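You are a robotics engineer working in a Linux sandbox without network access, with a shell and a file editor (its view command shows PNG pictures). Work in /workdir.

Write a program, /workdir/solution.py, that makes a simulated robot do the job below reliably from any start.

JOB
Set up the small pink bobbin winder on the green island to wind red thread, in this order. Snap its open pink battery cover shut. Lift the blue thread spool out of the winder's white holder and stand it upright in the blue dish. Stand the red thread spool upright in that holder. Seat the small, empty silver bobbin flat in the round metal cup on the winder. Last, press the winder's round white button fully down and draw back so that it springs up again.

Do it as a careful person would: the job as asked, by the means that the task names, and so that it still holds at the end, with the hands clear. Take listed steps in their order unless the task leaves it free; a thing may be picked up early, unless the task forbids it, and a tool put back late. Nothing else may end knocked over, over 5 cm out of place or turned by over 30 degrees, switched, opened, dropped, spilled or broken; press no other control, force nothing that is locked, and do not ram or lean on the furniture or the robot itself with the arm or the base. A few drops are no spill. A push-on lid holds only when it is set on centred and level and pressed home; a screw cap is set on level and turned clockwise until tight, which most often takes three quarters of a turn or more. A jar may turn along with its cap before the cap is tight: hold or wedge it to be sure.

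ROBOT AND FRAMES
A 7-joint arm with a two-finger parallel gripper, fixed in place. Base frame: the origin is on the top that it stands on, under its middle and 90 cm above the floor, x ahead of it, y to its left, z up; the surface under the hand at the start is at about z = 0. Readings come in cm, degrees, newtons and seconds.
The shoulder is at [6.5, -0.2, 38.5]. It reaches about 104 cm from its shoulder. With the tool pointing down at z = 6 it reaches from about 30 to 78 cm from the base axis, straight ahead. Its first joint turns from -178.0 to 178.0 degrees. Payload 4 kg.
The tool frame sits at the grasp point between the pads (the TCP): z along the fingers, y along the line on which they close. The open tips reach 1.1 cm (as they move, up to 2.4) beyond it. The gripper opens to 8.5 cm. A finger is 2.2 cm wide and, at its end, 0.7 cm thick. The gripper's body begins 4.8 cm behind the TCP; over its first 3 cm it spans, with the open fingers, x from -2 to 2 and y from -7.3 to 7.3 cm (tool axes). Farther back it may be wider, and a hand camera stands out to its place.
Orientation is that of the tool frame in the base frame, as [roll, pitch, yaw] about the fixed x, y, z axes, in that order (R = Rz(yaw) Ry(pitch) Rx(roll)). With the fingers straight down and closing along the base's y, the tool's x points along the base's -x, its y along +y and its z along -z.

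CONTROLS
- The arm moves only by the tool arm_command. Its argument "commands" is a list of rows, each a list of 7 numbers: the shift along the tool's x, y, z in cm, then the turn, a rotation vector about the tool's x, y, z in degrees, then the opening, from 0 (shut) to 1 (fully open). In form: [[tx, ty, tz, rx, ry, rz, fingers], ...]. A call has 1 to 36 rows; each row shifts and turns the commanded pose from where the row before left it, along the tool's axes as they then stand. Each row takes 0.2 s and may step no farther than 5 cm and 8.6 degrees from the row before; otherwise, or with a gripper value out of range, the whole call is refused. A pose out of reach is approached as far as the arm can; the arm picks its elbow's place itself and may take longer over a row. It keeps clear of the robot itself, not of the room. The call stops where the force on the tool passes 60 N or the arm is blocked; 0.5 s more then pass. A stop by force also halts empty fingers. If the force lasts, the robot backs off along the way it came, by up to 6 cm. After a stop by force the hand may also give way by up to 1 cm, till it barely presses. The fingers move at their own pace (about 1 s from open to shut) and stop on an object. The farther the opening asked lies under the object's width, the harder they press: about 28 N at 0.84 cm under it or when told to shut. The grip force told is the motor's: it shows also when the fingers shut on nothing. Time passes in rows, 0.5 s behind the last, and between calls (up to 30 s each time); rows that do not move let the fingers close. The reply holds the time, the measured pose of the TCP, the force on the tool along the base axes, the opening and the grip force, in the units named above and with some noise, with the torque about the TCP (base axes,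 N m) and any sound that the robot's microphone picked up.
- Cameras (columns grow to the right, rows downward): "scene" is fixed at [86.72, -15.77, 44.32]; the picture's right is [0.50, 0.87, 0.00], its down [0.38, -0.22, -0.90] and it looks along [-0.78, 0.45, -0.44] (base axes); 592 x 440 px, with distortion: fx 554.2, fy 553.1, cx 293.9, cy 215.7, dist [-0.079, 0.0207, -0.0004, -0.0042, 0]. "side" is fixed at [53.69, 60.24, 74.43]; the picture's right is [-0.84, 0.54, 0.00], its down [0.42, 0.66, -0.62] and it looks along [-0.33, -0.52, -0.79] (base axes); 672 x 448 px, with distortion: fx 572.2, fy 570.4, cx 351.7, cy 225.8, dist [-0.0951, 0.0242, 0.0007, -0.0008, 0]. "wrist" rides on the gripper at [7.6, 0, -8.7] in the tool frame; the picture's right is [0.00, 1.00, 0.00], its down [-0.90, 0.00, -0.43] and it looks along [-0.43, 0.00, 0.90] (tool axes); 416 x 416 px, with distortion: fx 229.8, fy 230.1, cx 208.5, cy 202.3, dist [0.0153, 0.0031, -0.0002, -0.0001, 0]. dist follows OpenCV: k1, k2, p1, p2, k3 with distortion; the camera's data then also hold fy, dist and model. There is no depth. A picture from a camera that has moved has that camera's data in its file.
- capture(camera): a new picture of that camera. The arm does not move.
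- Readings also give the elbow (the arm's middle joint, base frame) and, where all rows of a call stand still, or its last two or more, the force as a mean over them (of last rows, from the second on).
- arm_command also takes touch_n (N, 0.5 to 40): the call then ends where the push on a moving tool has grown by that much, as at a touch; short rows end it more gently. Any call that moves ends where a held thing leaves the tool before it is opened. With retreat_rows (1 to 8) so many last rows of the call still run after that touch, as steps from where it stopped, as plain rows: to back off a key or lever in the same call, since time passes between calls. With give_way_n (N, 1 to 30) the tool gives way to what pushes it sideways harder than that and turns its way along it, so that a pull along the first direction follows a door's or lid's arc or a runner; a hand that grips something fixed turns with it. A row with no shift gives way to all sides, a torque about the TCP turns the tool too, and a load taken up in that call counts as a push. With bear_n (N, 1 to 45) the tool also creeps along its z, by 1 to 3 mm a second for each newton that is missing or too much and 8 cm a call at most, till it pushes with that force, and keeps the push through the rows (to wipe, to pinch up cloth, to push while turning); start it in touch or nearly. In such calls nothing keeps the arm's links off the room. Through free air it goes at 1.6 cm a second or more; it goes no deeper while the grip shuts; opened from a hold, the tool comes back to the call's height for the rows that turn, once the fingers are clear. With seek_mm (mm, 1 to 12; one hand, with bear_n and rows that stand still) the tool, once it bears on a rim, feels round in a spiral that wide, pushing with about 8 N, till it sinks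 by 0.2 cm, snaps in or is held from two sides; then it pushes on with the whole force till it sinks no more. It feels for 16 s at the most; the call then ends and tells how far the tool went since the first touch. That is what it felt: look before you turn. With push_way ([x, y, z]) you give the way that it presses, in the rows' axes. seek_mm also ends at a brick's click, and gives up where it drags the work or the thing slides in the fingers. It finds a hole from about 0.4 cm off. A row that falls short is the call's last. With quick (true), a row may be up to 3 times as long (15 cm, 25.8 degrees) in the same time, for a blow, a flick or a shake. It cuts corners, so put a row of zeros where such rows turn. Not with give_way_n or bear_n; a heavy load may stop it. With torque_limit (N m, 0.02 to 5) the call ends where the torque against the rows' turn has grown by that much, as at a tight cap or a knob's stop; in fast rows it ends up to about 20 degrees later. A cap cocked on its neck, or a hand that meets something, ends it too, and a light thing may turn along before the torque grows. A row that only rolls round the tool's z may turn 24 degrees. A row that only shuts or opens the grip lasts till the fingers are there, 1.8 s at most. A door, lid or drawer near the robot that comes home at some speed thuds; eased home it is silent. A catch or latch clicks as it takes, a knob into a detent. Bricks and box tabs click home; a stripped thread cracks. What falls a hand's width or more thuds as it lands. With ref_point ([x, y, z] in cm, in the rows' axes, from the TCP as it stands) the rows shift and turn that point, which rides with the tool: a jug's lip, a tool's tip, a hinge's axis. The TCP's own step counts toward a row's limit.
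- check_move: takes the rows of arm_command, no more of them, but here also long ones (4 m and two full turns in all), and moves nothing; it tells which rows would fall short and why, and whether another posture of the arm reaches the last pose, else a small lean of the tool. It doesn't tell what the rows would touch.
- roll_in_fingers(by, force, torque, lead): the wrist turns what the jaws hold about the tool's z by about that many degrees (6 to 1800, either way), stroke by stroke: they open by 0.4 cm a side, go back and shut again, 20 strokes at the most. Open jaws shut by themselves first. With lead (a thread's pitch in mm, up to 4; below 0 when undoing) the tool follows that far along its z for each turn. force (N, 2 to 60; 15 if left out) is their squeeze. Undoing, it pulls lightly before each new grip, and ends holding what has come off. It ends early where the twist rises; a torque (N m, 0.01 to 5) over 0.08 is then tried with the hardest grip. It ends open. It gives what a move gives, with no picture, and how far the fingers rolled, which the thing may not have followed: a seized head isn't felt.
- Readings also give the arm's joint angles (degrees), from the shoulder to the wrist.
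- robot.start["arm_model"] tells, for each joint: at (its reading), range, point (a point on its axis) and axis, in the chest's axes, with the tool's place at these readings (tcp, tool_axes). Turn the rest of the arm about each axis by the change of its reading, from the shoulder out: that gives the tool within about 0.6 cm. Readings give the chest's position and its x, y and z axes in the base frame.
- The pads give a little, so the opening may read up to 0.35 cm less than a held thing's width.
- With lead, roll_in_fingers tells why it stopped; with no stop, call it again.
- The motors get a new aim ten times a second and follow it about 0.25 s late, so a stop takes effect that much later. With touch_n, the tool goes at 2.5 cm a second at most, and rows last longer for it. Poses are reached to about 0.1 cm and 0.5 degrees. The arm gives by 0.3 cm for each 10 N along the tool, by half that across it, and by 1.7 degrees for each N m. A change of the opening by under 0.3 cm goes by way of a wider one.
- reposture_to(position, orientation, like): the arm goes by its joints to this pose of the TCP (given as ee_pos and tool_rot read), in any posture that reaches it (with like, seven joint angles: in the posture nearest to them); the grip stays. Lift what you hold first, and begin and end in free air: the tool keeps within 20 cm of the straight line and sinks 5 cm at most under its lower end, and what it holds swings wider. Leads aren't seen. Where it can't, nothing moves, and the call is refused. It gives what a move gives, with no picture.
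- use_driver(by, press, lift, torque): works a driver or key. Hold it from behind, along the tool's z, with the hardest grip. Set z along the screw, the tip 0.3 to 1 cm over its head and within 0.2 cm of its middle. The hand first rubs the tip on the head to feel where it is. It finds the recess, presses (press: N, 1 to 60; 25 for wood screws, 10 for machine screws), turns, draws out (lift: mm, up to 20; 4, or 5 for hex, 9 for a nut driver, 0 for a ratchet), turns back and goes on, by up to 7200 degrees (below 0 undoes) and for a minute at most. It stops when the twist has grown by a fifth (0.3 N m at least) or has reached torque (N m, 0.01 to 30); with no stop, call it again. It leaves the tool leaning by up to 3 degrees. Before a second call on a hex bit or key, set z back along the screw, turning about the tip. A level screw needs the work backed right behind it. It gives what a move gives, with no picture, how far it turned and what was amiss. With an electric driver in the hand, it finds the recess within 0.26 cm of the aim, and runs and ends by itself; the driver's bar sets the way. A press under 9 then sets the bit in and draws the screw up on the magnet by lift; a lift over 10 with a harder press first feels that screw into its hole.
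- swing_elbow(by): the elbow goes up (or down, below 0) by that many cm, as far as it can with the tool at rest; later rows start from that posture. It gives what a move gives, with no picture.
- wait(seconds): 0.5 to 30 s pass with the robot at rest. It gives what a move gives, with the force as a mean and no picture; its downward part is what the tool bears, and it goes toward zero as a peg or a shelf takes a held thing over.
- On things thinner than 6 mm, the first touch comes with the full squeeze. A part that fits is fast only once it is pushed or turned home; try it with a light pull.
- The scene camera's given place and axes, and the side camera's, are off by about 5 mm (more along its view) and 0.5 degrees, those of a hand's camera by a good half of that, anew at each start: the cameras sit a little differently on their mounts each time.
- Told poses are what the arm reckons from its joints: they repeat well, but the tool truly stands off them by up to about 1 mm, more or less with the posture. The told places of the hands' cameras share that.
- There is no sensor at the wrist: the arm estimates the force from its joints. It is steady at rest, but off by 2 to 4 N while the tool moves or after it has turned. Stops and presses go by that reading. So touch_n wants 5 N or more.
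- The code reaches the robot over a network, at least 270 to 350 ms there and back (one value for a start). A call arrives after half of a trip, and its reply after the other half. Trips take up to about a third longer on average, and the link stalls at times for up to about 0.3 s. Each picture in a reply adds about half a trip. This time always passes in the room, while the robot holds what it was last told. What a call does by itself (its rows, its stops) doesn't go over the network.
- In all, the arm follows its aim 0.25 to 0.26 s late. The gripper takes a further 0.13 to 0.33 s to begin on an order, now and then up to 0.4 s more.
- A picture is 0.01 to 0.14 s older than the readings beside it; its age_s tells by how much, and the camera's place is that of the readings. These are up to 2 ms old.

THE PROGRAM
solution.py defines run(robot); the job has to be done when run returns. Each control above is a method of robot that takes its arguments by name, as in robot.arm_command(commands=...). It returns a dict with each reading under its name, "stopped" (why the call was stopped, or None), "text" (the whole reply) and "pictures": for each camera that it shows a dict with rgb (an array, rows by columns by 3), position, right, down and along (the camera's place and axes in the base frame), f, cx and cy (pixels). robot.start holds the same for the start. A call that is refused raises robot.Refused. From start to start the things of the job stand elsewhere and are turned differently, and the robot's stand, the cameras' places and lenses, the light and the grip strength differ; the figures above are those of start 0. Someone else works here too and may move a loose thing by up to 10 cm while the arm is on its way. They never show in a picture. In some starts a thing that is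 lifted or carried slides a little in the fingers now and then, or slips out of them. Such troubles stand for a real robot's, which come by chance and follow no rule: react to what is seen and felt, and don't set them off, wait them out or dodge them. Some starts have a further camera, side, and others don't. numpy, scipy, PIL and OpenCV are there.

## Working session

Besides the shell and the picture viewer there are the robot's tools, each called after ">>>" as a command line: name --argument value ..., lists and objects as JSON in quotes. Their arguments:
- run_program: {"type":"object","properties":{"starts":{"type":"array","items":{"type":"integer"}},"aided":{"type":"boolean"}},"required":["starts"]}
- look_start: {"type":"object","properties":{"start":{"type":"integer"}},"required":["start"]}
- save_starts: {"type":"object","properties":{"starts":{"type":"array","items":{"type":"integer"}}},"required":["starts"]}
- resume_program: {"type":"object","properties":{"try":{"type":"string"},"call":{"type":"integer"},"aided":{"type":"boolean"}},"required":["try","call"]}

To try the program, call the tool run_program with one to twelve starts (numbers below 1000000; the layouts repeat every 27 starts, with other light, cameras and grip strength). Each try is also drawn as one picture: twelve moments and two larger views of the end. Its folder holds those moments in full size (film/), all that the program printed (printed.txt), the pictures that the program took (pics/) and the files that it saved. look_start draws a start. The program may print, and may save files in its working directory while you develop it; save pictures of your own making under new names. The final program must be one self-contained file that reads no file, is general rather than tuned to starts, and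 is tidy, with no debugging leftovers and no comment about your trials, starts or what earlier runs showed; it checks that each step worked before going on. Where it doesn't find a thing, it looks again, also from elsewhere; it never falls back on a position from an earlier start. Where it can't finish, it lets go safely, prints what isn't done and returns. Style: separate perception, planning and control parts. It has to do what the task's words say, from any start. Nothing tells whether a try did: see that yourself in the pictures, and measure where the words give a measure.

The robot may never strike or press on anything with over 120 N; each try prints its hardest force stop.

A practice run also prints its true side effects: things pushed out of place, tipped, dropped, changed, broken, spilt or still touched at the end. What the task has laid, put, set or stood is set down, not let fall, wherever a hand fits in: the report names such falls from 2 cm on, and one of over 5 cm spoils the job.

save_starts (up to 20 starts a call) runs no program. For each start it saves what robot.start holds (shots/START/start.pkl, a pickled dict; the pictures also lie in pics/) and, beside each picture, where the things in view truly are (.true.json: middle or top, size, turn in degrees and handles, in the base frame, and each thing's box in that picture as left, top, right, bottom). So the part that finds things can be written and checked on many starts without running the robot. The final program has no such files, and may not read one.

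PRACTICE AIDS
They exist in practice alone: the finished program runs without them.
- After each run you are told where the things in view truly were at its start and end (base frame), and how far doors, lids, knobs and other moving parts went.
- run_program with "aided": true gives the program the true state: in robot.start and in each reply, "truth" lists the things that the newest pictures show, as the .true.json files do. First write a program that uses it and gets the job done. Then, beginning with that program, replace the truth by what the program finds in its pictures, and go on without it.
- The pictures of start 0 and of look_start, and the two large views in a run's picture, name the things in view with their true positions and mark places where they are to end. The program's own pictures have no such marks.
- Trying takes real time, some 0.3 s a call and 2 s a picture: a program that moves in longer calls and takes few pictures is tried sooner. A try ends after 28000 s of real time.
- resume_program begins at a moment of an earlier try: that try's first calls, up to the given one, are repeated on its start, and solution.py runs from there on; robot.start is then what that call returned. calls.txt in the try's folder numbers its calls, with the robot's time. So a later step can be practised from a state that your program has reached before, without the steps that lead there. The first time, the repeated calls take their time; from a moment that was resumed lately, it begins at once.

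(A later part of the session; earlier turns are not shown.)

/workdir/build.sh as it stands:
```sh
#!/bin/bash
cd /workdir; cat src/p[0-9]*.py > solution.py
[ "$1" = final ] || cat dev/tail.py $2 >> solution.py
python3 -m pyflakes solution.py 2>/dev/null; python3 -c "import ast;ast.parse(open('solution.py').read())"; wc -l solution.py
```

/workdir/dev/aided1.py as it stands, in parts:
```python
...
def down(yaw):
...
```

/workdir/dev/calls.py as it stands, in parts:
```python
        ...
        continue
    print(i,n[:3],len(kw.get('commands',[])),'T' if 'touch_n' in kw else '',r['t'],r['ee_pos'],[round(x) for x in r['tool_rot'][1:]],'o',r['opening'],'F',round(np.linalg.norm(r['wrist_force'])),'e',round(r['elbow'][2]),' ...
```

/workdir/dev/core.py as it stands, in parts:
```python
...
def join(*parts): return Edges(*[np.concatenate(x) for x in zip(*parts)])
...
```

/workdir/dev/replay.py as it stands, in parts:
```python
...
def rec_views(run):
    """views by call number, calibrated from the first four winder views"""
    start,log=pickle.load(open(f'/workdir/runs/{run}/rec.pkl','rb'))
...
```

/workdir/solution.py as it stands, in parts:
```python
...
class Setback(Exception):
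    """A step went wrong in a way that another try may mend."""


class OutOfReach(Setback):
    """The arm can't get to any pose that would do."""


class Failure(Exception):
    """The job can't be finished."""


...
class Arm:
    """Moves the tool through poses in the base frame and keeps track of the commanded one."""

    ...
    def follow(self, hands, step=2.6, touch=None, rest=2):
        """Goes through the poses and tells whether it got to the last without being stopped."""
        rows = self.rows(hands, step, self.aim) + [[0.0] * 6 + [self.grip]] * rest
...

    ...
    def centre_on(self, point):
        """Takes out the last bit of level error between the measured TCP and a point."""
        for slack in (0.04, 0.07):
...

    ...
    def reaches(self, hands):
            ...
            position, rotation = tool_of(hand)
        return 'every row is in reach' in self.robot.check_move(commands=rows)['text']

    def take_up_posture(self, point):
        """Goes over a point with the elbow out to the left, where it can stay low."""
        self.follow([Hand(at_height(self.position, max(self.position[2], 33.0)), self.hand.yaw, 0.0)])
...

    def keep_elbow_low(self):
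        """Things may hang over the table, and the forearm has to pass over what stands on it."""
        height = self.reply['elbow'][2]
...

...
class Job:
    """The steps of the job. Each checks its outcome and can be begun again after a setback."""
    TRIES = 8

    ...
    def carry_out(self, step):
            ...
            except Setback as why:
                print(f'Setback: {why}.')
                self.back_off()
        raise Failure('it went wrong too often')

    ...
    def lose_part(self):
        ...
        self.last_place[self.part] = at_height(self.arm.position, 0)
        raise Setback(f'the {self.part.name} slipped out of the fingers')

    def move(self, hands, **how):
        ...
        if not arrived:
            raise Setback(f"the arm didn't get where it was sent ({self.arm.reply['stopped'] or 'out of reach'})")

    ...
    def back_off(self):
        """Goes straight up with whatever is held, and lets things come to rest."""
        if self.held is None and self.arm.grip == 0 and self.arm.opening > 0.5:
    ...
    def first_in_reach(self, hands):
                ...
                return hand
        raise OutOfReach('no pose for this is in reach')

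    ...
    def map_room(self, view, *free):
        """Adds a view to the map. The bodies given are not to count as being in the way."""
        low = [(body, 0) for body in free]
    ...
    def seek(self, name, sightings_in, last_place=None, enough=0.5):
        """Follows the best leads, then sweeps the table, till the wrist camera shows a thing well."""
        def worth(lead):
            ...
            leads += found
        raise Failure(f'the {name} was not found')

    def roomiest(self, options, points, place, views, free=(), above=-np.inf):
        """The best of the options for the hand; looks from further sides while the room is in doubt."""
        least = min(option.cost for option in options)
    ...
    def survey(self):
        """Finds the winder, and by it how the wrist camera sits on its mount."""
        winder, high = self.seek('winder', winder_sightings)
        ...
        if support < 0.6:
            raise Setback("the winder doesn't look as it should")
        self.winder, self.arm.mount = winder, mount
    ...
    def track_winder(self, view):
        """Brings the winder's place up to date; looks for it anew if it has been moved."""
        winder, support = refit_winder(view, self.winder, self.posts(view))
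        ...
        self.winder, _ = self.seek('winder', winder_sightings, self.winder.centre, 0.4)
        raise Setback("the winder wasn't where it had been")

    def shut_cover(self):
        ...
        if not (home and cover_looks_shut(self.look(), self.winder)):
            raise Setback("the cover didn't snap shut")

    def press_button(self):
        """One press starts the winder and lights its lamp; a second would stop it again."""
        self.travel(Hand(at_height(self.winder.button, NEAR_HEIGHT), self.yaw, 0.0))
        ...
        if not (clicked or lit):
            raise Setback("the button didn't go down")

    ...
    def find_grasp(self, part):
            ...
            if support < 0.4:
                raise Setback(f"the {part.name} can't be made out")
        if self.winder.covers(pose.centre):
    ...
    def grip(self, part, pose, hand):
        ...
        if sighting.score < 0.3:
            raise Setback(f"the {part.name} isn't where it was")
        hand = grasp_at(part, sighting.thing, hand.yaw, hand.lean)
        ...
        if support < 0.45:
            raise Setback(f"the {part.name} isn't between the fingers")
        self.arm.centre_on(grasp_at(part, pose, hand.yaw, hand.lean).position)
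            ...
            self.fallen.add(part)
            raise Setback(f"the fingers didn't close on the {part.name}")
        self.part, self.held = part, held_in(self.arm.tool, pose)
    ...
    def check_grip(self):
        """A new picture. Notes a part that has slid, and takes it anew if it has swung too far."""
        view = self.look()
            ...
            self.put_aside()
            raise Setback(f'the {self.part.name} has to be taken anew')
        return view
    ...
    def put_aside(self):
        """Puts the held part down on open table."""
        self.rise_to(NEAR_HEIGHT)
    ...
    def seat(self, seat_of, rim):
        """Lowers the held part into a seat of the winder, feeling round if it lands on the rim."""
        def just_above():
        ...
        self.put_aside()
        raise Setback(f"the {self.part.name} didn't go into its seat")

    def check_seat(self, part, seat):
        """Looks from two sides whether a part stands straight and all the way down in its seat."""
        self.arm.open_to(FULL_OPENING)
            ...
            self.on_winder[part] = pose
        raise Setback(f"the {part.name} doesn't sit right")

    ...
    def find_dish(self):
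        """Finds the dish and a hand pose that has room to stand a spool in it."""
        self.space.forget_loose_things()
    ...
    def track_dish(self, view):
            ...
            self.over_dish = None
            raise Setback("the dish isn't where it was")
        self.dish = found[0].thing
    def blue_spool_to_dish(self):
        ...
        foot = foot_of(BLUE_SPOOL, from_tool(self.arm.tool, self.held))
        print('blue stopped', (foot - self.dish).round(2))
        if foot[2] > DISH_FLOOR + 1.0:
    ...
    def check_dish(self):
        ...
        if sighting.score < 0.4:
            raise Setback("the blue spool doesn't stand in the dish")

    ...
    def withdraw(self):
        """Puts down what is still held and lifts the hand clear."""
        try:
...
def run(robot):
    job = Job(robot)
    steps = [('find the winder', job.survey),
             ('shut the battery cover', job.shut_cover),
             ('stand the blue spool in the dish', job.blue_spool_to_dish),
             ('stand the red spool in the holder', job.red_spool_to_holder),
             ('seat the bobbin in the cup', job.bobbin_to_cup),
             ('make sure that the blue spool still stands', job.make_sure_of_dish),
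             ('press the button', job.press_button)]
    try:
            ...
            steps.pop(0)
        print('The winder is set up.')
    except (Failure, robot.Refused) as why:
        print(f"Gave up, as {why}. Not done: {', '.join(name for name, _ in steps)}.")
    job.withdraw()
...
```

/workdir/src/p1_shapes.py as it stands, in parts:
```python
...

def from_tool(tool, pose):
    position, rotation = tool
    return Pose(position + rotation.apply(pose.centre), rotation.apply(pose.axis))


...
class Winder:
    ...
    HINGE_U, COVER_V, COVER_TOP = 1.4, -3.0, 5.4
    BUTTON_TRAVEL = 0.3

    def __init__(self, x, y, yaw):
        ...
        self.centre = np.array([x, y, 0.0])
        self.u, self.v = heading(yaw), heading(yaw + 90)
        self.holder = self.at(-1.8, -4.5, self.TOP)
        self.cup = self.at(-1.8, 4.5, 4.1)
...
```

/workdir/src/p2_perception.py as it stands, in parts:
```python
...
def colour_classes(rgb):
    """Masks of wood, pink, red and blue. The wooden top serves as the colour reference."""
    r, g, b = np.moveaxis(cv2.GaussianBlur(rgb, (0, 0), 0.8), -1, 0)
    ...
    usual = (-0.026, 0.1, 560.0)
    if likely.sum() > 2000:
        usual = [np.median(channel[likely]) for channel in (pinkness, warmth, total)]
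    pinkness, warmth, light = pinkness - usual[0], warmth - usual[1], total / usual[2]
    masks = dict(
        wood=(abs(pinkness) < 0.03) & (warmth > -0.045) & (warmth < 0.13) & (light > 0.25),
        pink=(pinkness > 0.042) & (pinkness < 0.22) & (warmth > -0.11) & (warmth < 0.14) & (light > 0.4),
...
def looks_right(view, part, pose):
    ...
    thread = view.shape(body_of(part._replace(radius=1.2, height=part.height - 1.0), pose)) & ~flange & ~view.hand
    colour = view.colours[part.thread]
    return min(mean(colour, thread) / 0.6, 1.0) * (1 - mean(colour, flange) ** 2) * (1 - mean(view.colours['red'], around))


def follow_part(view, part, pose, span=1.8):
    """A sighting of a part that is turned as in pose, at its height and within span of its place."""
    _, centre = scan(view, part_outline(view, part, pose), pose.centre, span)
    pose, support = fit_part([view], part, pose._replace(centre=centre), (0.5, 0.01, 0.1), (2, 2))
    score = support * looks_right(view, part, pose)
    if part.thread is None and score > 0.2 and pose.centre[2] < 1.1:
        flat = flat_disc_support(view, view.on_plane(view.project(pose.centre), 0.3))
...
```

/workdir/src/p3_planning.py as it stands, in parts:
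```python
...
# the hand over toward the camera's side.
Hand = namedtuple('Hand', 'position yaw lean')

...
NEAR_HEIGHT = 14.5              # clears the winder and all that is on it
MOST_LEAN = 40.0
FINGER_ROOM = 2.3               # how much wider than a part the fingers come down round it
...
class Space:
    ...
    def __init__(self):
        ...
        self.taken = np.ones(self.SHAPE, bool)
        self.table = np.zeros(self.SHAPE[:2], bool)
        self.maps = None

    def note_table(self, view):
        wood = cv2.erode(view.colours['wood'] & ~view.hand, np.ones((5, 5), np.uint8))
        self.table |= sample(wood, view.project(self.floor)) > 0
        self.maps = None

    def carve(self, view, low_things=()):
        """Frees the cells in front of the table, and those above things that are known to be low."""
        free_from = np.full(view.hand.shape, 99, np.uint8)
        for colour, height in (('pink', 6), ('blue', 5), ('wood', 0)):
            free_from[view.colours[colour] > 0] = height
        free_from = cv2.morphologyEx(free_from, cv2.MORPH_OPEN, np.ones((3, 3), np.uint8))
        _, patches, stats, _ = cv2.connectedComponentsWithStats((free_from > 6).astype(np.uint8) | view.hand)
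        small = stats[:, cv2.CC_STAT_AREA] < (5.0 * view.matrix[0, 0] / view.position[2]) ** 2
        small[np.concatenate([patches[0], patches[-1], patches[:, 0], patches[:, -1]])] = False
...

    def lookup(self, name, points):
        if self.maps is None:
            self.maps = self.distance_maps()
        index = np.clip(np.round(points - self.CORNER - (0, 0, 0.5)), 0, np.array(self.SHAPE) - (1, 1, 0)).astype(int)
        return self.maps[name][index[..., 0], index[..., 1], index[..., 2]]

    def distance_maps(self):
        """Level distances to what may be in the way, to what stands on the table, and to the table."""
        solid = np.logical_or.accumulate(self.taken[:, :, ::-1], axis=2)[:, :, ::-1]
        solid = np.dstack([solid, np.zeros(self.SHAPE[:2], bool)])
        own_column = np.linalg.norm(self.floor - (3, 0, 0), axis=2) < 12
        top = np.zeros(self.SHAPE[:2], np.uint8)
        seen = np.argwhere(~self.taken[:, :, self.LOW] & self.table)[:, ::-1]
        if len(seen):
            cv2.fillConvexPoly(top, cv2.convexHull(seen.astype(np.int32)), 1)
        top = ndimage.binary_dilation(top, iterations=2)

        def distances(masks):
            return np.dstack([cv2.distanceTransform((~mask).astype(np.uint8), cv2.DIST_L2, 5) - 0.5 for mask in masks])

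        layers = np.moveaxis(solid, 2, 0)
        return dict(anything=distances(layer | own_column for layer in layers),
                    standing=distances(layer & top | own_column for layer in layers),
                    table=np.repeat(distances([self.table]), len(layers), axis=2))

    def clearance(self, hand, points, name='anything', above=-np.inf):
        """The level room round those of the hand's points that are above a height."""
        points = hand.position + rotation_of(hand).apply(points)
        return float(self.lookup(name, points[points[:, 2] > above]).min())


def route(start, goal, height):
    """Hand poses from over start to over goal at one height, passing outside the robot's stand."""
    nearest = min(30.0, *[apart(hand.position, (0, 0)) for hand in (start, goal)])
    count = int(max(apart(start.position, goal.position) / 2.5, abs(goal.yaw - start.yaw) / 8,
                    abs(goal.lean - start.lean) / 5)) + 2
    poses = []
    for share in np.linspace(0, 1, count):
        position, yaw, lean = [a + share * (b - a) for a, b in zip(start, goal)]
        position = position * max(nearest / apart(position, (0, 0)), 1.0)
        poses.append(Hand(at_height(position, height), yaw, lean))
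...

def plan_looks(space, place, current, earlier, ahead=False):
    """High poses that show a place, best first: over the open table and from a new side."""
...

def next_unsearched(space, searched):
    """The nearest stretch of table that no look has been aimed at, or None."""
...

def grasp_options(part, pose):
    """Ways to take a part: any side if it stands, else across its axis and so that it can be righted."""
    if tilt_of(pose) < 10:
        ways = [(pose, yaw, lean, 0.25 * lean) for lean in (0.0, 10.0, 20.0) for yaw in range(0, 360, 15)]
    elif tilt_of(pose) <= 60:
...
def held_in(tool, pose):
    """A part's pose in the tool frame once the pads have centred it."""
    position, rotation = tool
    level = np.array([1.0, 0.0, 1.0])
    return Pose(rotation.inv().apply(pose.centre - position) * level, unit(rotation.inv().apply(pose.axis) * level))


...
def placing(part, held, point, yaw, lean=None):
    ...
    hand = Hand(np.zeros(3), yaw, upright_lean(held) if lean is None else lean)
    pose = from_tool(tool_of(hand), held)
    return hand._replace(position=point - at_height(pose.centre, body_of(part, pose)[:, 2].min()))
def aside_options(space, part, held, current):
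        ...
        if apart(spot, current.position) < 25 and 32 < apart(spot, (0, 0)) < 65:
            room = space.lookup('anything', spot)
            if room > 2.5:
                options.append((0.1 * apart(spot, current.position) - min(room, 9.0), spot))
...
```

View /workdir/dev/a.png

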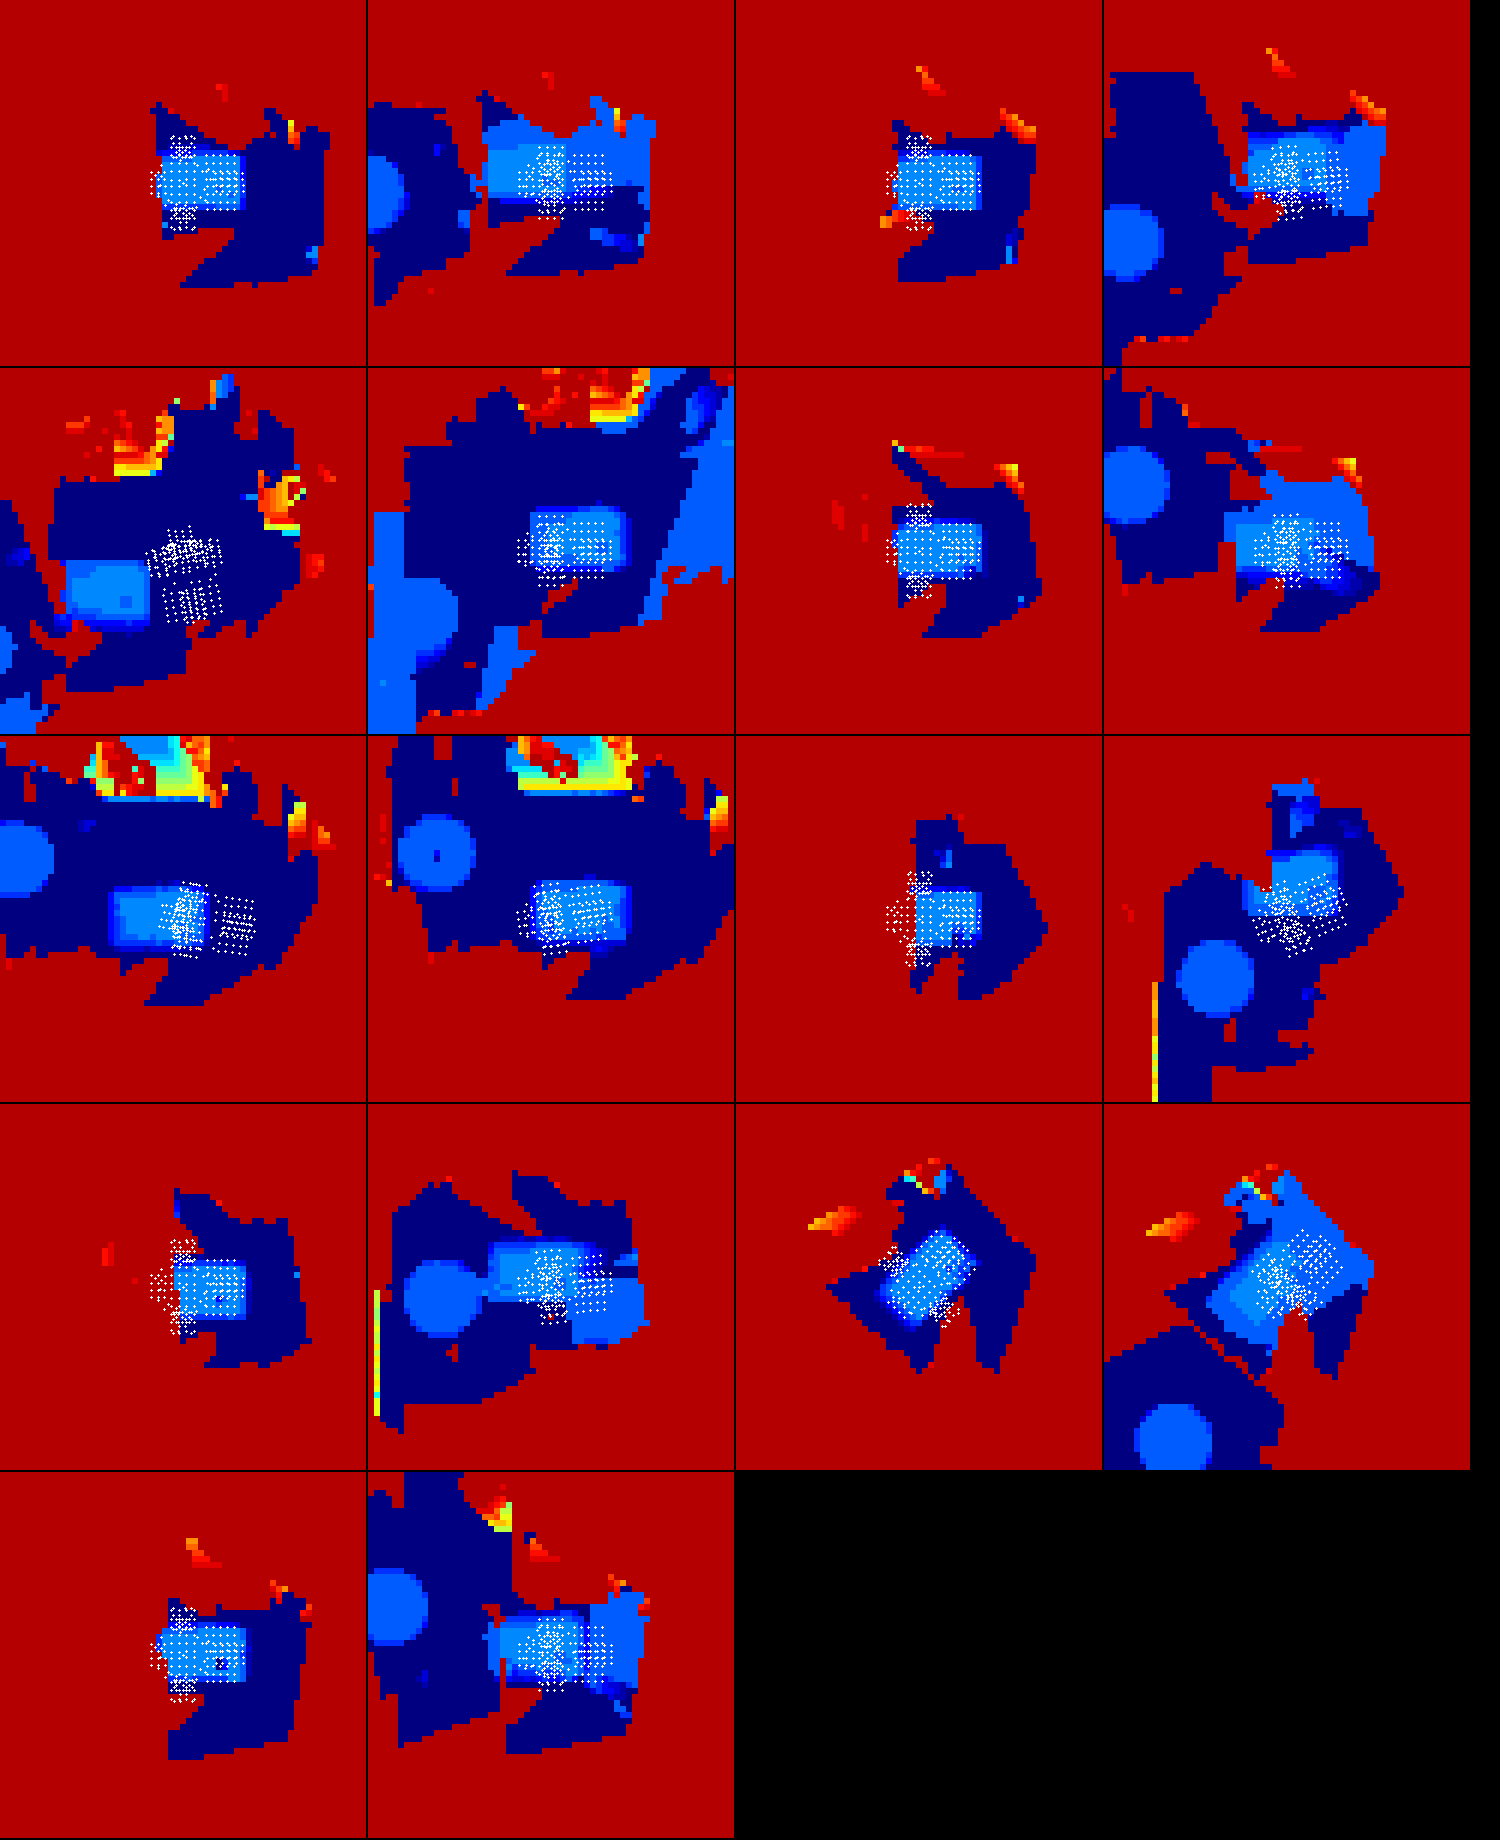

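```bash
cd /workdir/dev; python3 calls.py 011_start4 176 268 | grep -v -E "cap|check" | cut -c1-150 | (head -12; echo ...; tail -14); cat > t20.py <<'E'
from lib import *
X=[];Y=[]
for f in glob.glob('/workdir/runs/01*/rec.pkl'):
    start,log=pickle.load(open(f,'rb')); prev=None
    for n,kw,r in log:
        if isinstance(r,str) or n in('capture','check_move'): continue
        if prev is not None and n=='arm_command' and not r['stopped'] and r['t']>25:
            def F(r):
                p=np.array(r['ee_pos']); l,y=r['tool_rot'][1:]; w=p+ (-28)*Rotation.from_euler('xyz',r['tool_rot'],degrees=True).apply(UP)
                return np.array([y-bearing(p-SHOULDER),p[2],apart(p,SHOULDER),l])
            d=F(r)-F(prev); d[0]=wrap(d[0]); rz=sum(c[5] for c in kw['commands'])
            if abs(rz)<150: X.append(d); Y.append(r['elbow'][2]-prev['elbow'][2])
        prev=r
X=np.array(X);Y=np.array(Y); c=np.linalg.lstsq(X,Y,rcond=None)[0]; e=Y-X@c; print(c.round(3),e.std().round(2),np.sort(e)[[0,1,2,-3,-2,-1]].round(1),len(Y))
M=pickle.load(open('mounts.pkl','rb'))
def seated(views,part,seat):
    p,s=fit_part(views,part,standing(part,seat),(0.15,0.01,0.1),(3,2,2)); q,t=fit_part(views,part,standing(part,seat),(0.3,0.3,10)); l,ls=locate_part(views,part,standing(part,seat).centre,2.0)
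    return round(s,2),(p.centre-standing(part,seat).centre).round(2),'free',round(t,2),round(tilt_of(q),1),'loc',round(ls,2),round(tilt_of(l))
for r in M:
    L=load(f'005_start{r}'); W,m,s=calibrate([e['v'] for e in L[:4]],winder_sightings(L[0]['v'])[0].thing); L=load(f'005_start{r}',m)
    print(r,'bob',seated([L[28]['v'],L[29]['v']],BOBBIN,W.cup),'red',seated([L[20]['v'],L[29]['v']],RED_SPOOL,W.holder))
E
python3 t20.py
```

```text
177 arm 15  349.4 [57.58, -25.47, 29.06] [0, -140] o 8.53 F 4 e 57 j7 -76  
180 arm 14  354.3 [60.9, -25.27, 29.09] [0, -56] o 8.53 F 2 e 59 j7 -1  
181 arm 13  357.7 [63.88, -25.07, 29.08] [0, 20] o 8.53 F 1 e 60 j7 66  
184 arm 17  362.9 [61.88, -36.32, 29.09] [0, -80] o 8.53 F 2 e 56 j7 -27  
187 arm 17  367.4 [59.79, -25.79, 21.2] [-26, -89] o 8.61 F 2 e 50 j7 -36 stopped in row 14: the force on the tool passed it 
188 arm 7  369.6 [59.75, -25.77, 21.46] [-26, -90] o 8.61 F 7 e 51 j7 -33  
192 arm 13  375.0 [60.64, -30.39, 28.92] [0, -80] o 8.53 F 2 e 59 j7 -22  
195 arm 33  383.5 [-8.58, -41.45, 27.21] [0, -80] o 8.53 F 3 e 70 j7 71  
196 arm 7  385.8 [-8.69, -41.46, 27.25] [0, -80] o 8.53 F 2 e 69 j7 70  
200 arm 33  395.3 [60.65, -30.43, 29.36] [0, -80] o 8.53 F 2 e 58 j7 -23  
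203 arm 23  401.7 [20.24, -54.08, 29.44] [0, -80] o 8.53 F 1 e 63 j7 30  
204 swi 0  403.5 [20.24, -54.07, 29.41] [0, -80] o 8.53 F 2 e 54 j7 38  
...
[ 0.057  0.602 -0.185  0.143] 2.01 [-6.8 -4.6 -4.4  7.8 10.  11.1] 490
2 bob (0.61, array([0.08, 0.13, 0.  ]), 'free', 0.86, 15.4, 'loc', 0.89, 18) red (0.13, array([-0.08, -0.07, -0.  ]), 'free', 0.27, 4.2, 'loc', 0.66, 24)
5 bob (0.73, array([ 0.08,  0.01, -0.  ]), 'free', 0.79, 7.8, 'loc', 0.81, 18) red (0.79, array([-0.08, -0.1 ,  0.  ]), 'free', 0.88, 2.1, 'loc', 0.88, 2)
6 bob (0.67, array([ 0.  , -0.06, -0.  ]), 'free', 0.68, 8.0, 'loc', 0.65, 68) red (0.63, array([ 0.02, -0.01,  0.  ]), 'free', 0.87, 2.0, 'loc', 0.87, 2)
7 bob (0.68, array([ 0.03, -0.05, -0.  ]), 'free', 0.69, 6.4, 'loc', 0.6, 66) red (0.81, array([-0.05, -0.07,  0.  ]), 'free', 0.86, 1.2, 'loc', 0.86, 1)
10 bob (0.62, array([ 0.05,  0.01, -0.  ]), 'free', 0.76, 6.4, 'loc', 0.73, 16) red (0.75, array([-0.02, -0.  ,  0.  ]), 'free', 0.81, 1.8, 'loc', 0.82, 1)
13 bob (0.79, array([-0.03, -0.06, -0.  ]), 'free', 0.88, 5.0, 'loc', 0.88, 18) red (0.78, array([-0.06, -0.09,  0.  ]), 'free', 0.86, 1.5, 'loc', 0.86, 1)
```

```bash
cd /workdir/dev; cat > t21.py <<'E'
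from lib import *
def stats(rgb):
    r, g, b = np.moveaxis(cv2.GaussianBlur(rgb.astype(np.float32), (0, 0), 0.8), -1, 0)
    total = r + g + b + 12.0
    p, w = (r + b - 2 * g) / total, (r - b) / total
    likely = (total > 330) & (abs(p + 0.025) < 0.04) & (w > 0.035) & (w < 0.22)
    return [np.median(c[likely]) if likely.any() else 0 for c in (p,w,total)]+[likely.mean()]
ims=[]
for f in sorted(glob.glob('/workdir/runs/01*/rec.pkl')):
    start,log=pickle.load(open(f,'rb')); P=[(i,r['pictures']['wrist']) for i,(n,kw,r) in enumerate(log,1) if n=='capture' and kw['camera']=='wrist']
    S=np.array([stats(p['rgb']) for i,p in P]); print(f[14:26],len(S),'p',np.percentile(S[:,0],[0,50,100]).round(3),'w',np.percentile(S[:,1],[0,10,50,90,100]).round(3),'t',np.percentile(S[:,2],[0,50,100]).round(),'n',S[:,3].min().round(2))
    for k in (np.argmin(S[:,1]),np.argmax(S[:,1])):
        v=View(P[k][1]); im=v.rgb.astype(np.uint8).copy(); c,_=cv2.findContours(v.colours['wood'],cv2.RETR_LIST,1); m=im.copy(); m[v.colours['wood']>0]=(0,255,0); ims.append(cv2.resize(cv2.addWeighted(im,.75,m,.25,0),(280,280)))
sheet(ims,'a.png',1420)
E
python3 t21.py
```

```text
010_start2/r 36 p [-0.03  -0.016 -0.01 ] w [0.126 0.13  0.138 0.147 0.172] t [546. 584. 655.] n 0.5
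011_start0/r 24 p [-0.025 -0.022 -0.02 ] w [0.098 0.102 0.112 0.116 0.122] t [510. 561. 635.] n 0.21
011_start1/r 42 p [-0.035 -0.03  -0.027] w [0.063 0.1   0.105 0.115 0.127] t [520. 576. 661.] n 0.0
011_start18/ 47 p [-0.043 -0.041 -0.039] w [0.095 0.096 0.1   0.116 0.141] t [491. 580. 641.] n 0.24
011_start21/ 42 p [-0.027 -0.022 -0.004] w [0.06  0.125 0.144 0.152 0.169] t [490. 565. 637.] n 0.45
011_start3/r 35 p [-0.05  -0.048 -0.022] w [0.042 0.05  0.127 0.141 0.145] t [505. 564. 615.] n 0.4
011_start4/r 59 p [-0.035 -0.032 -0.007] w [0.045 0.049 0.13  0.145 0.18 ] t [444. 571. 643.] n 0.44
```

View /workdir/dev/a.png

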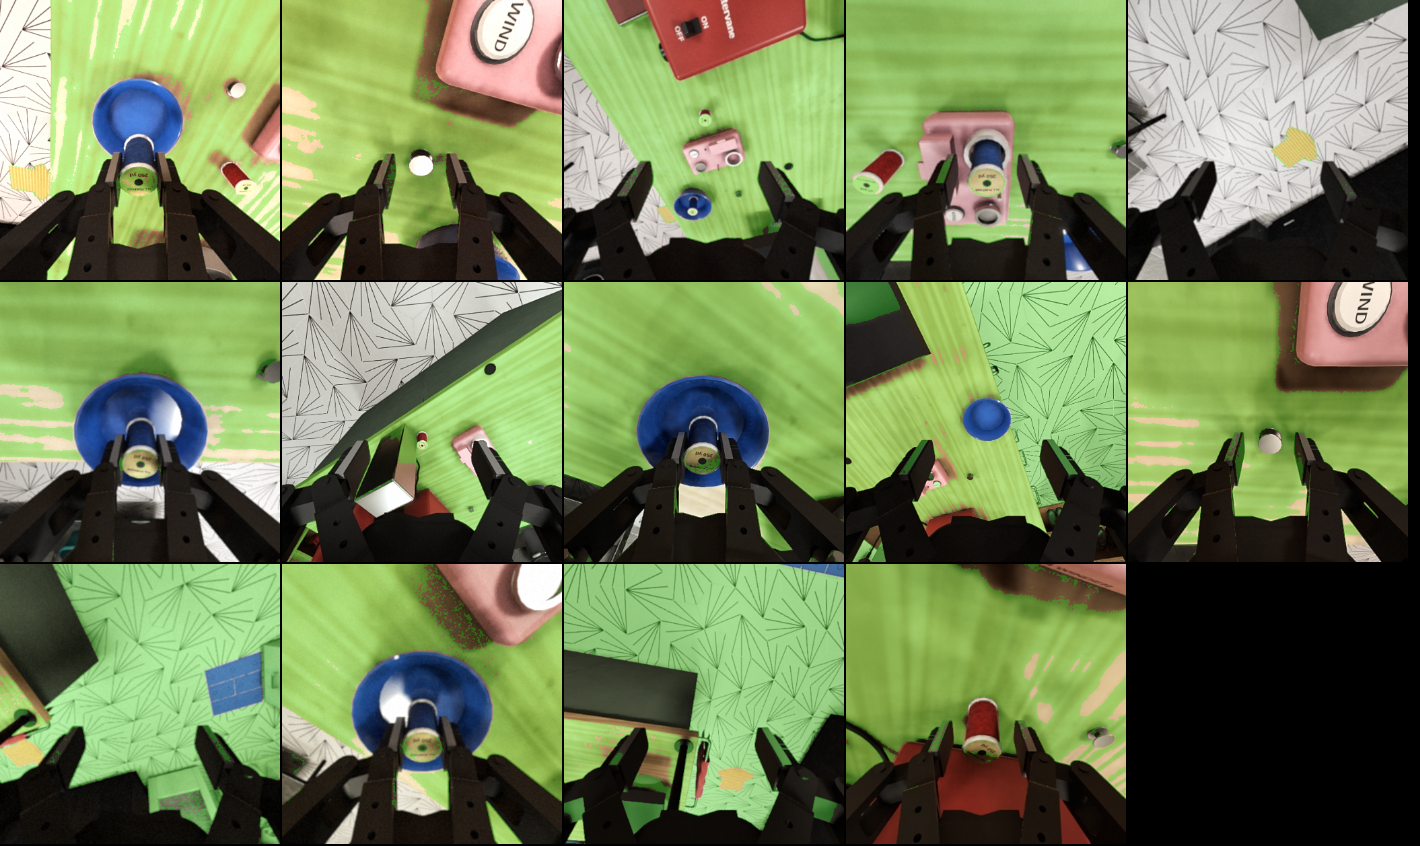

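```bash
cd /workdir; cp -r src dev/src_v1; python3 - <<'E'
import re
def sub(path, old, new, count=1):
    s=open(path).read(); assert s.count(old)>=1, (path, old); open(path,'w').write(s.replace(old,new) if count==0 else s.replace(old,new,count))
P1,P2,P3,P4=[f'src/{n}.py' for n in ('p1_shapes','p2_perception','p3_planning','p4_control')]
# ---- shapes
sub(P1,'''def from_tool(tool, pose):
    position, rotation = tool
    return Pose(position + rotation.apply(pose.centre), rotation.apply(pose.axis))
''','''def from_frame(frame, pose):
    position, rotation = frame
    return Pose(position + rotation.apply(pose.centre), rotation.apply(pose.axis))


def into_frame(frame, pose):
    position, rotation = frame
    return Pose(rotation.inv().apply(pose.centre - position), rotation.inv().apply(pose.axis))
''')
sub(P1,"    BUTTON_TRAVEL = 0.3\n","")
sub(P1,"        self.u, self.v = heading(yaw), heading(yaw + 90)\n","        self.frame = self.centre, Rotation.from_euler('z', yaw, degrees=True)\n        self.u, self.v = heading(yaw), heading(yaw + 90)\n")
for p in (P2,P3,P4): sub(p,'from_tool(','from_frame(',0)
# ---- perception
sub(P2,'''    """Masks of wood, pink, red and blue. The wooden top serves as the colour reference."""''','''    """Masks of wood, pink, red and blue. The wooden top, warmer than the floor, is the reference."""''')
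sub(P2,'''    if likely.sum() > 2000:
''','''    if likely.sum() > 2000:
        likely &= warmth > np.percentile(warmth[likely], 85) - 0.055
''')
sub(P2,"(warmth > -0.045) & (warmth < 0.13)","(warmth > -0.055) & (warmth < 0.13)")
sub(P2,'''    colour = view.colours[part.thread]
    return min(mean(colour, thread) / 0.6, 1.0) * (1 - mean(colour, flange) ** 2) * (1 - mean(view.colours['red'], around))
''','''    depth = cv2.distanceTransform(thread, cv2.DIST_L2, 3)
    core = (depth > min(2.0, 0.6 * depth.max())).astype(np.uint8)
    colour, red = view.colours[part.thread], view.colours['red']
    return min(mean(colour, core) / 0.6, 1.0) * (1 - mean(colour, flange) ** 2) * (1 - mean(red, around))
''')
sub(P2,'''def follow_part(view, part, pose, span=1.8):
    """A sighting of a part that is turned as in pose, at its height and within span of its place."""
''','''def follow_part(view, part, pose, span=1.8, by_colour=True):
    """A sighting of a part that is turned as in pose, at its height and within span of its place."""
''')
sub(P2,"    score = support * looks_right(view, part, pose)\n","    score = support * looks_right(view, part, pose) if by_colour else support\n")
open(P2,'a').write('''

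def judge_seat(views, part, seat):
    """Whether a part stands straight and all the way down in a seat; and its pose, if it shows."""
    expected = standing(part, seat)
    seated, agreement = fit_part(views, part, expected, (0.15, 0.01, 0.1), (3, 2, 2))
    pose, support = locate_part(views, part, expected.centre, 2.0)
    alike = tilt_of(pose) < 9 and np.linalg.norm(pose.centre - expected.centre) < 0.4
    print('seat', part.name, round(agreement, 2), (seated.centre - expected.centre).round(2), round(support, 2), round(tilt_of(pose), 1))
    if alike and support > 0.5 or agreement > max(support - 0.2, 0.45):
        return True, seated
    return False, pose if support > 0.5 else None
''')
# ---- planning
sub(P3,'''    def note_table(self, view):
        wood = cv2.erode(view.colours['wood'] & ~view.hand, np.ones((5, 5), np.uint8))
        self.table |= sample(wood, view.project(self.floor)) > 0
        self.maps = None
''','''    def note_table(self, view):
        """The table is the largest stretch of wood near the robot; top also holds what stands on it."""
        wood = cv2.erode(view.colours['wood'] & ~view.hand, np.ones((5, 5), np.uint8))
        self.wood |= sample(wood, view.project(self.floor)) > 0
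        patches, _ = ndimage.label(ndimage.binary_opening(self.wood, iterations=2))
        sizes = np.bincount(patches[np.linalg.norm(self.floor, axis=2) < 70], minlength=2)
        self.table = patches == 1 + np.argmax(sizes[1:])
        top = np.zeros(self.SHAPE[:2], np.uint8)
        if self.table.any():
            cv2.fillConvexPoly(top, cv2.convexHull(np.argwhere(self.table)[:, ::-1].astype(np.int32)), 1)
        self.top = ndimage.binary_dilation(top, iterations=2)
        self.maps = None
''')
sub(P3,"        self.table = np.zeros(self.SHAPE[:2], bool)\n","        self.wood, self.table, self.top = np.zeros((3, *self.SHAPE[:2]), bool)\n")
s=open(P3).read(); a=s.index("    def lookup(self, name, points):"); b=s.index("def plan_looks(")
s=s[:a]+'''    def lookup(self, name, points):
        if self.maps is None:
            self.maps = self.distance_maps()
        index = np.atleast_2d(points) - self.CORNER
        index[:, 2] = np.floor(index[:, 2])
        return ndimage.map_coordinates(self.maps[name], index.T, order=1, mode='nearest')

    def distance_maps(self):
        """Level distances, negative inside: to what may be in the way, to what stands on the table,
        to the bare table and to its top as a whole."""
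        def distances(masks):
            def depth(mask):
                return cv2.distanceTransform(mask.astype(np.uint8), cv2.DIST_L2, 5)
            return np.dstack([np.clip(np.where(m, 0.5 - depth(m), depth(~m) - 0.5), -99, 99) for m in masks])

        solid = np.logical_or.accumulate(self.taken[:, :, ::-1], axis=2)[:, :, ::-1]
        layers = [*np.moveaxis(solid, 2, 0), np.zeros(self.SHAPE[:2], bool)]
        own_column = np.linalg.norm(self.floor - (3, 0, 0), axis=2) < 12
        return dict(anything=distances(layer | own_column for layer in layers),
                    standing=distances(layer & self.top | own_column for layer in layers),
                    table=distances([self.table]), top=distances([self.top]))

    def is_on_table(self, point):
        return self.lookup('top', point)[0] < 3

    def clearance(self, hand, points, name='anything', above=-np.inf):
        """The level room round those of the hand's points that are above a height."""
        points = hand.position + rotation_of(hand).apply(points)
        return float(self.lookup(name, points[points[:, 2] > above]).min(initial=99))


def between(start, goal, share):
    return Hand(*[a + share * (b - a) for a, b in zip(start, goal)])


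def route(start, goal, height):
    """Hand poses from over start to over goal at one height. They pass outside the robot's stand,
    and turn in the middle of the way."""
    nearest = min(30.0, *[apart(hand.position, (0, 0)) for hand in (start, goal)])
    count = int(max(apart(start.position, goal.position) / 2.5, abs(goal.yaw - start.yaw) / 5.7,
                    abs(goal.lean - start.lean) / 4)) + 2
    poses = []
    for share in np.linspace(0, 1, count):
        position = between(start, goal, share).position
        position = position * max(nearest / apart(position, (0, 0)), 1.0)
        turned = between(start, goal, np.clip((share - 0.15) / 0.7, 0, 1))
        poses.append(turned._replace(position=at_height(position, height)))
    return poses


def tightest(space, poses, points):
    """The pose on a route that is shortest of room, and by how much. Less will do near its ends."""
    rooms = np.array([space.clearance(raised(hand, -1.2), points) for hand in poses])
    needed = np.full(len(poses), 1.2)
    for end in (0, -1):
        away = np.array([apart(hand.position, poses[end].position) for hand in poses])
        needed = np.minimum(needed, max(rooms[end], -1.5) - 0.1 + 0.3 * away)
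    worst = int(np.argmax(needed - rooms))
    return poses[worst], (needed - rooms)[worst]


def plan_travel(space, start, goal, points):
    """The lowest route that is known to be clear; the map's things all end below LOOK_HEIGHT."""
    height = max(start.position[2], goal.position[2])
    while height < LOOK_HEIGHT and tightest(space, route(start, goal, height), points)[1] > 0:
        height = min(height + 1.5, LOOK_HEIGHT)
    return route(start, goal, height)


def elbow_rise(start, goal):
    """Roughly how far the elbow goes up by itself as the hand moves."""
    turn = goal.yaw - start.yaw - wrap(bearing(goal.position - SHOULDER) - bearing(start.position - SHOULDER))
    stretch = apart(goal.position, SHOULDER) - apart(start.position, SHOULDER)
    return 0.1 * turn + 0.65 * (goal.position[2] - start.position[2]) - 0.25 * stretch + 0.15 * (goal.lean - start.lean)


def legs(start, hands):
    """Splits a way into stretches over each of which the elbow rises or sinks only a little."""
    stretches = [[]]
    for a, b in zip([start] + hands, hands):
        count = int(abs(elbow_rise(a, b)) / 4) + 1
        for hand in [between(a, b, k / count) for k in range(1, count + 1)]:
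            if stretches[-1] and abs(elbow_rise(start, hand)) > 11:
                start = stretches[-1][-1]
                stretches.append([])
            stretches[-1].append(hand)
    return stretches


'''+s[b:]
a=s.index("def next_unsearched("); b=s.index("def grasp_options(")
s=s[:a]+'''def next_unsearched(space, searched, middle):
    """The stretch of table ahead of the robot and nearest to middle that no look was aimed at, or None."""
    cells = [cell for cell in space.floor[ndimage.binary_erosion(space.table, iterations=3)][::7]
             if 28 < apart(cell, (0, 0)) < 72 and cell[0] > -5 and all(apart(cell, s) > 16 for s in searched)]
    return min(cells, key=lambda cell: apart(cell, middle), default=None)


Option = namedtuple('Option', 'hand cost')


def alike(a, b):
    return apart(a.position, b.position) < 3 and abs(wrap(a.yaw - b.yaw)) < 25 and abs(a.lean - b.lean) < 5


def rank_by_room(space, options, points, current, above, bumps=()):
    """Options for the hand, best first, each with the room that it leaves."""
    sections = [points[np.digitize(points[:, 2], (-7.5, -3.0)) == k] for k in range(3)]
    ranked = []
    for hand, cost in options:
        wrist, beyond = wrist_yaw(hand.yaw, hand.position)
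        hand = hand._replace(yaw=wrist)
        rooms = np.array([space.clearance(hand, section, 'standing', above) for section in sections])
        seen_room = np.clip(space.clearance(hand, points, 'anything', above), -1.0, 2.5)
        cost += (beyond + 6 * np.maximum(1.5 - rooms, 0).sum() - 2 * seen_room - 0.5 * min(rooms.min(), 5.0)
                 + 15 * sum(alike(hand, bump) for bump in bumps)
                 + 0.004 * abs(wrist - current.yaw) + 0.01 * abs(wrist - bearing(hand.position - SHOULDER) + 80))
        ranked.append((cost, hand, rooms.min()))
    return [(hand, room) for _, hand, room in sorted(ranked, key=lambda entry: entry[0])]


def grasp_at(part, pose, yaw, lean):
    """The hand that has a part between its pads, with the tips clear of what the part rests on."""
    hand = Hand(np.zeros(3), yaw, lean)
    way, tip = rotation_of(hand).apply(UP), tip_reach(2 * part.radius)
    lying = tilt_of(pose) > 60
    if lying:
        tips = pose.centre + (part.pinch if part.thread else 0.0) * pose.axis + max(part.bite, 0.7) * way
    else:
        slanted = min(part.bite, 0.55)
        tips = pose.centre + (part.pinch - part.bite + slanted) * pose.axis + slanted * way
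    corner = tips[2] - 1.1 * abs(np.sin(np.radians(lean)))
    short = max(body_of(part, pose)[:, 2].min() + (0.3 if lying else 0.5) - corner, 0.0)
    return hand._replace(position=tips - (tip - short / way[2]) * way)


'''+s[b:]
open(P3,'w').write(s)
sub(P3,"        ways = [(pose, yaw, lean, 0.25 * lean) for lean in (0.0, 10.0, 20.0) for yaw in range(0, 360, 15)]",
"""        leans = (0.0, 10.0, 20.0, 28.0, 35.0) if part.thread else (0.0, 10.0, 18.0, 25.0)
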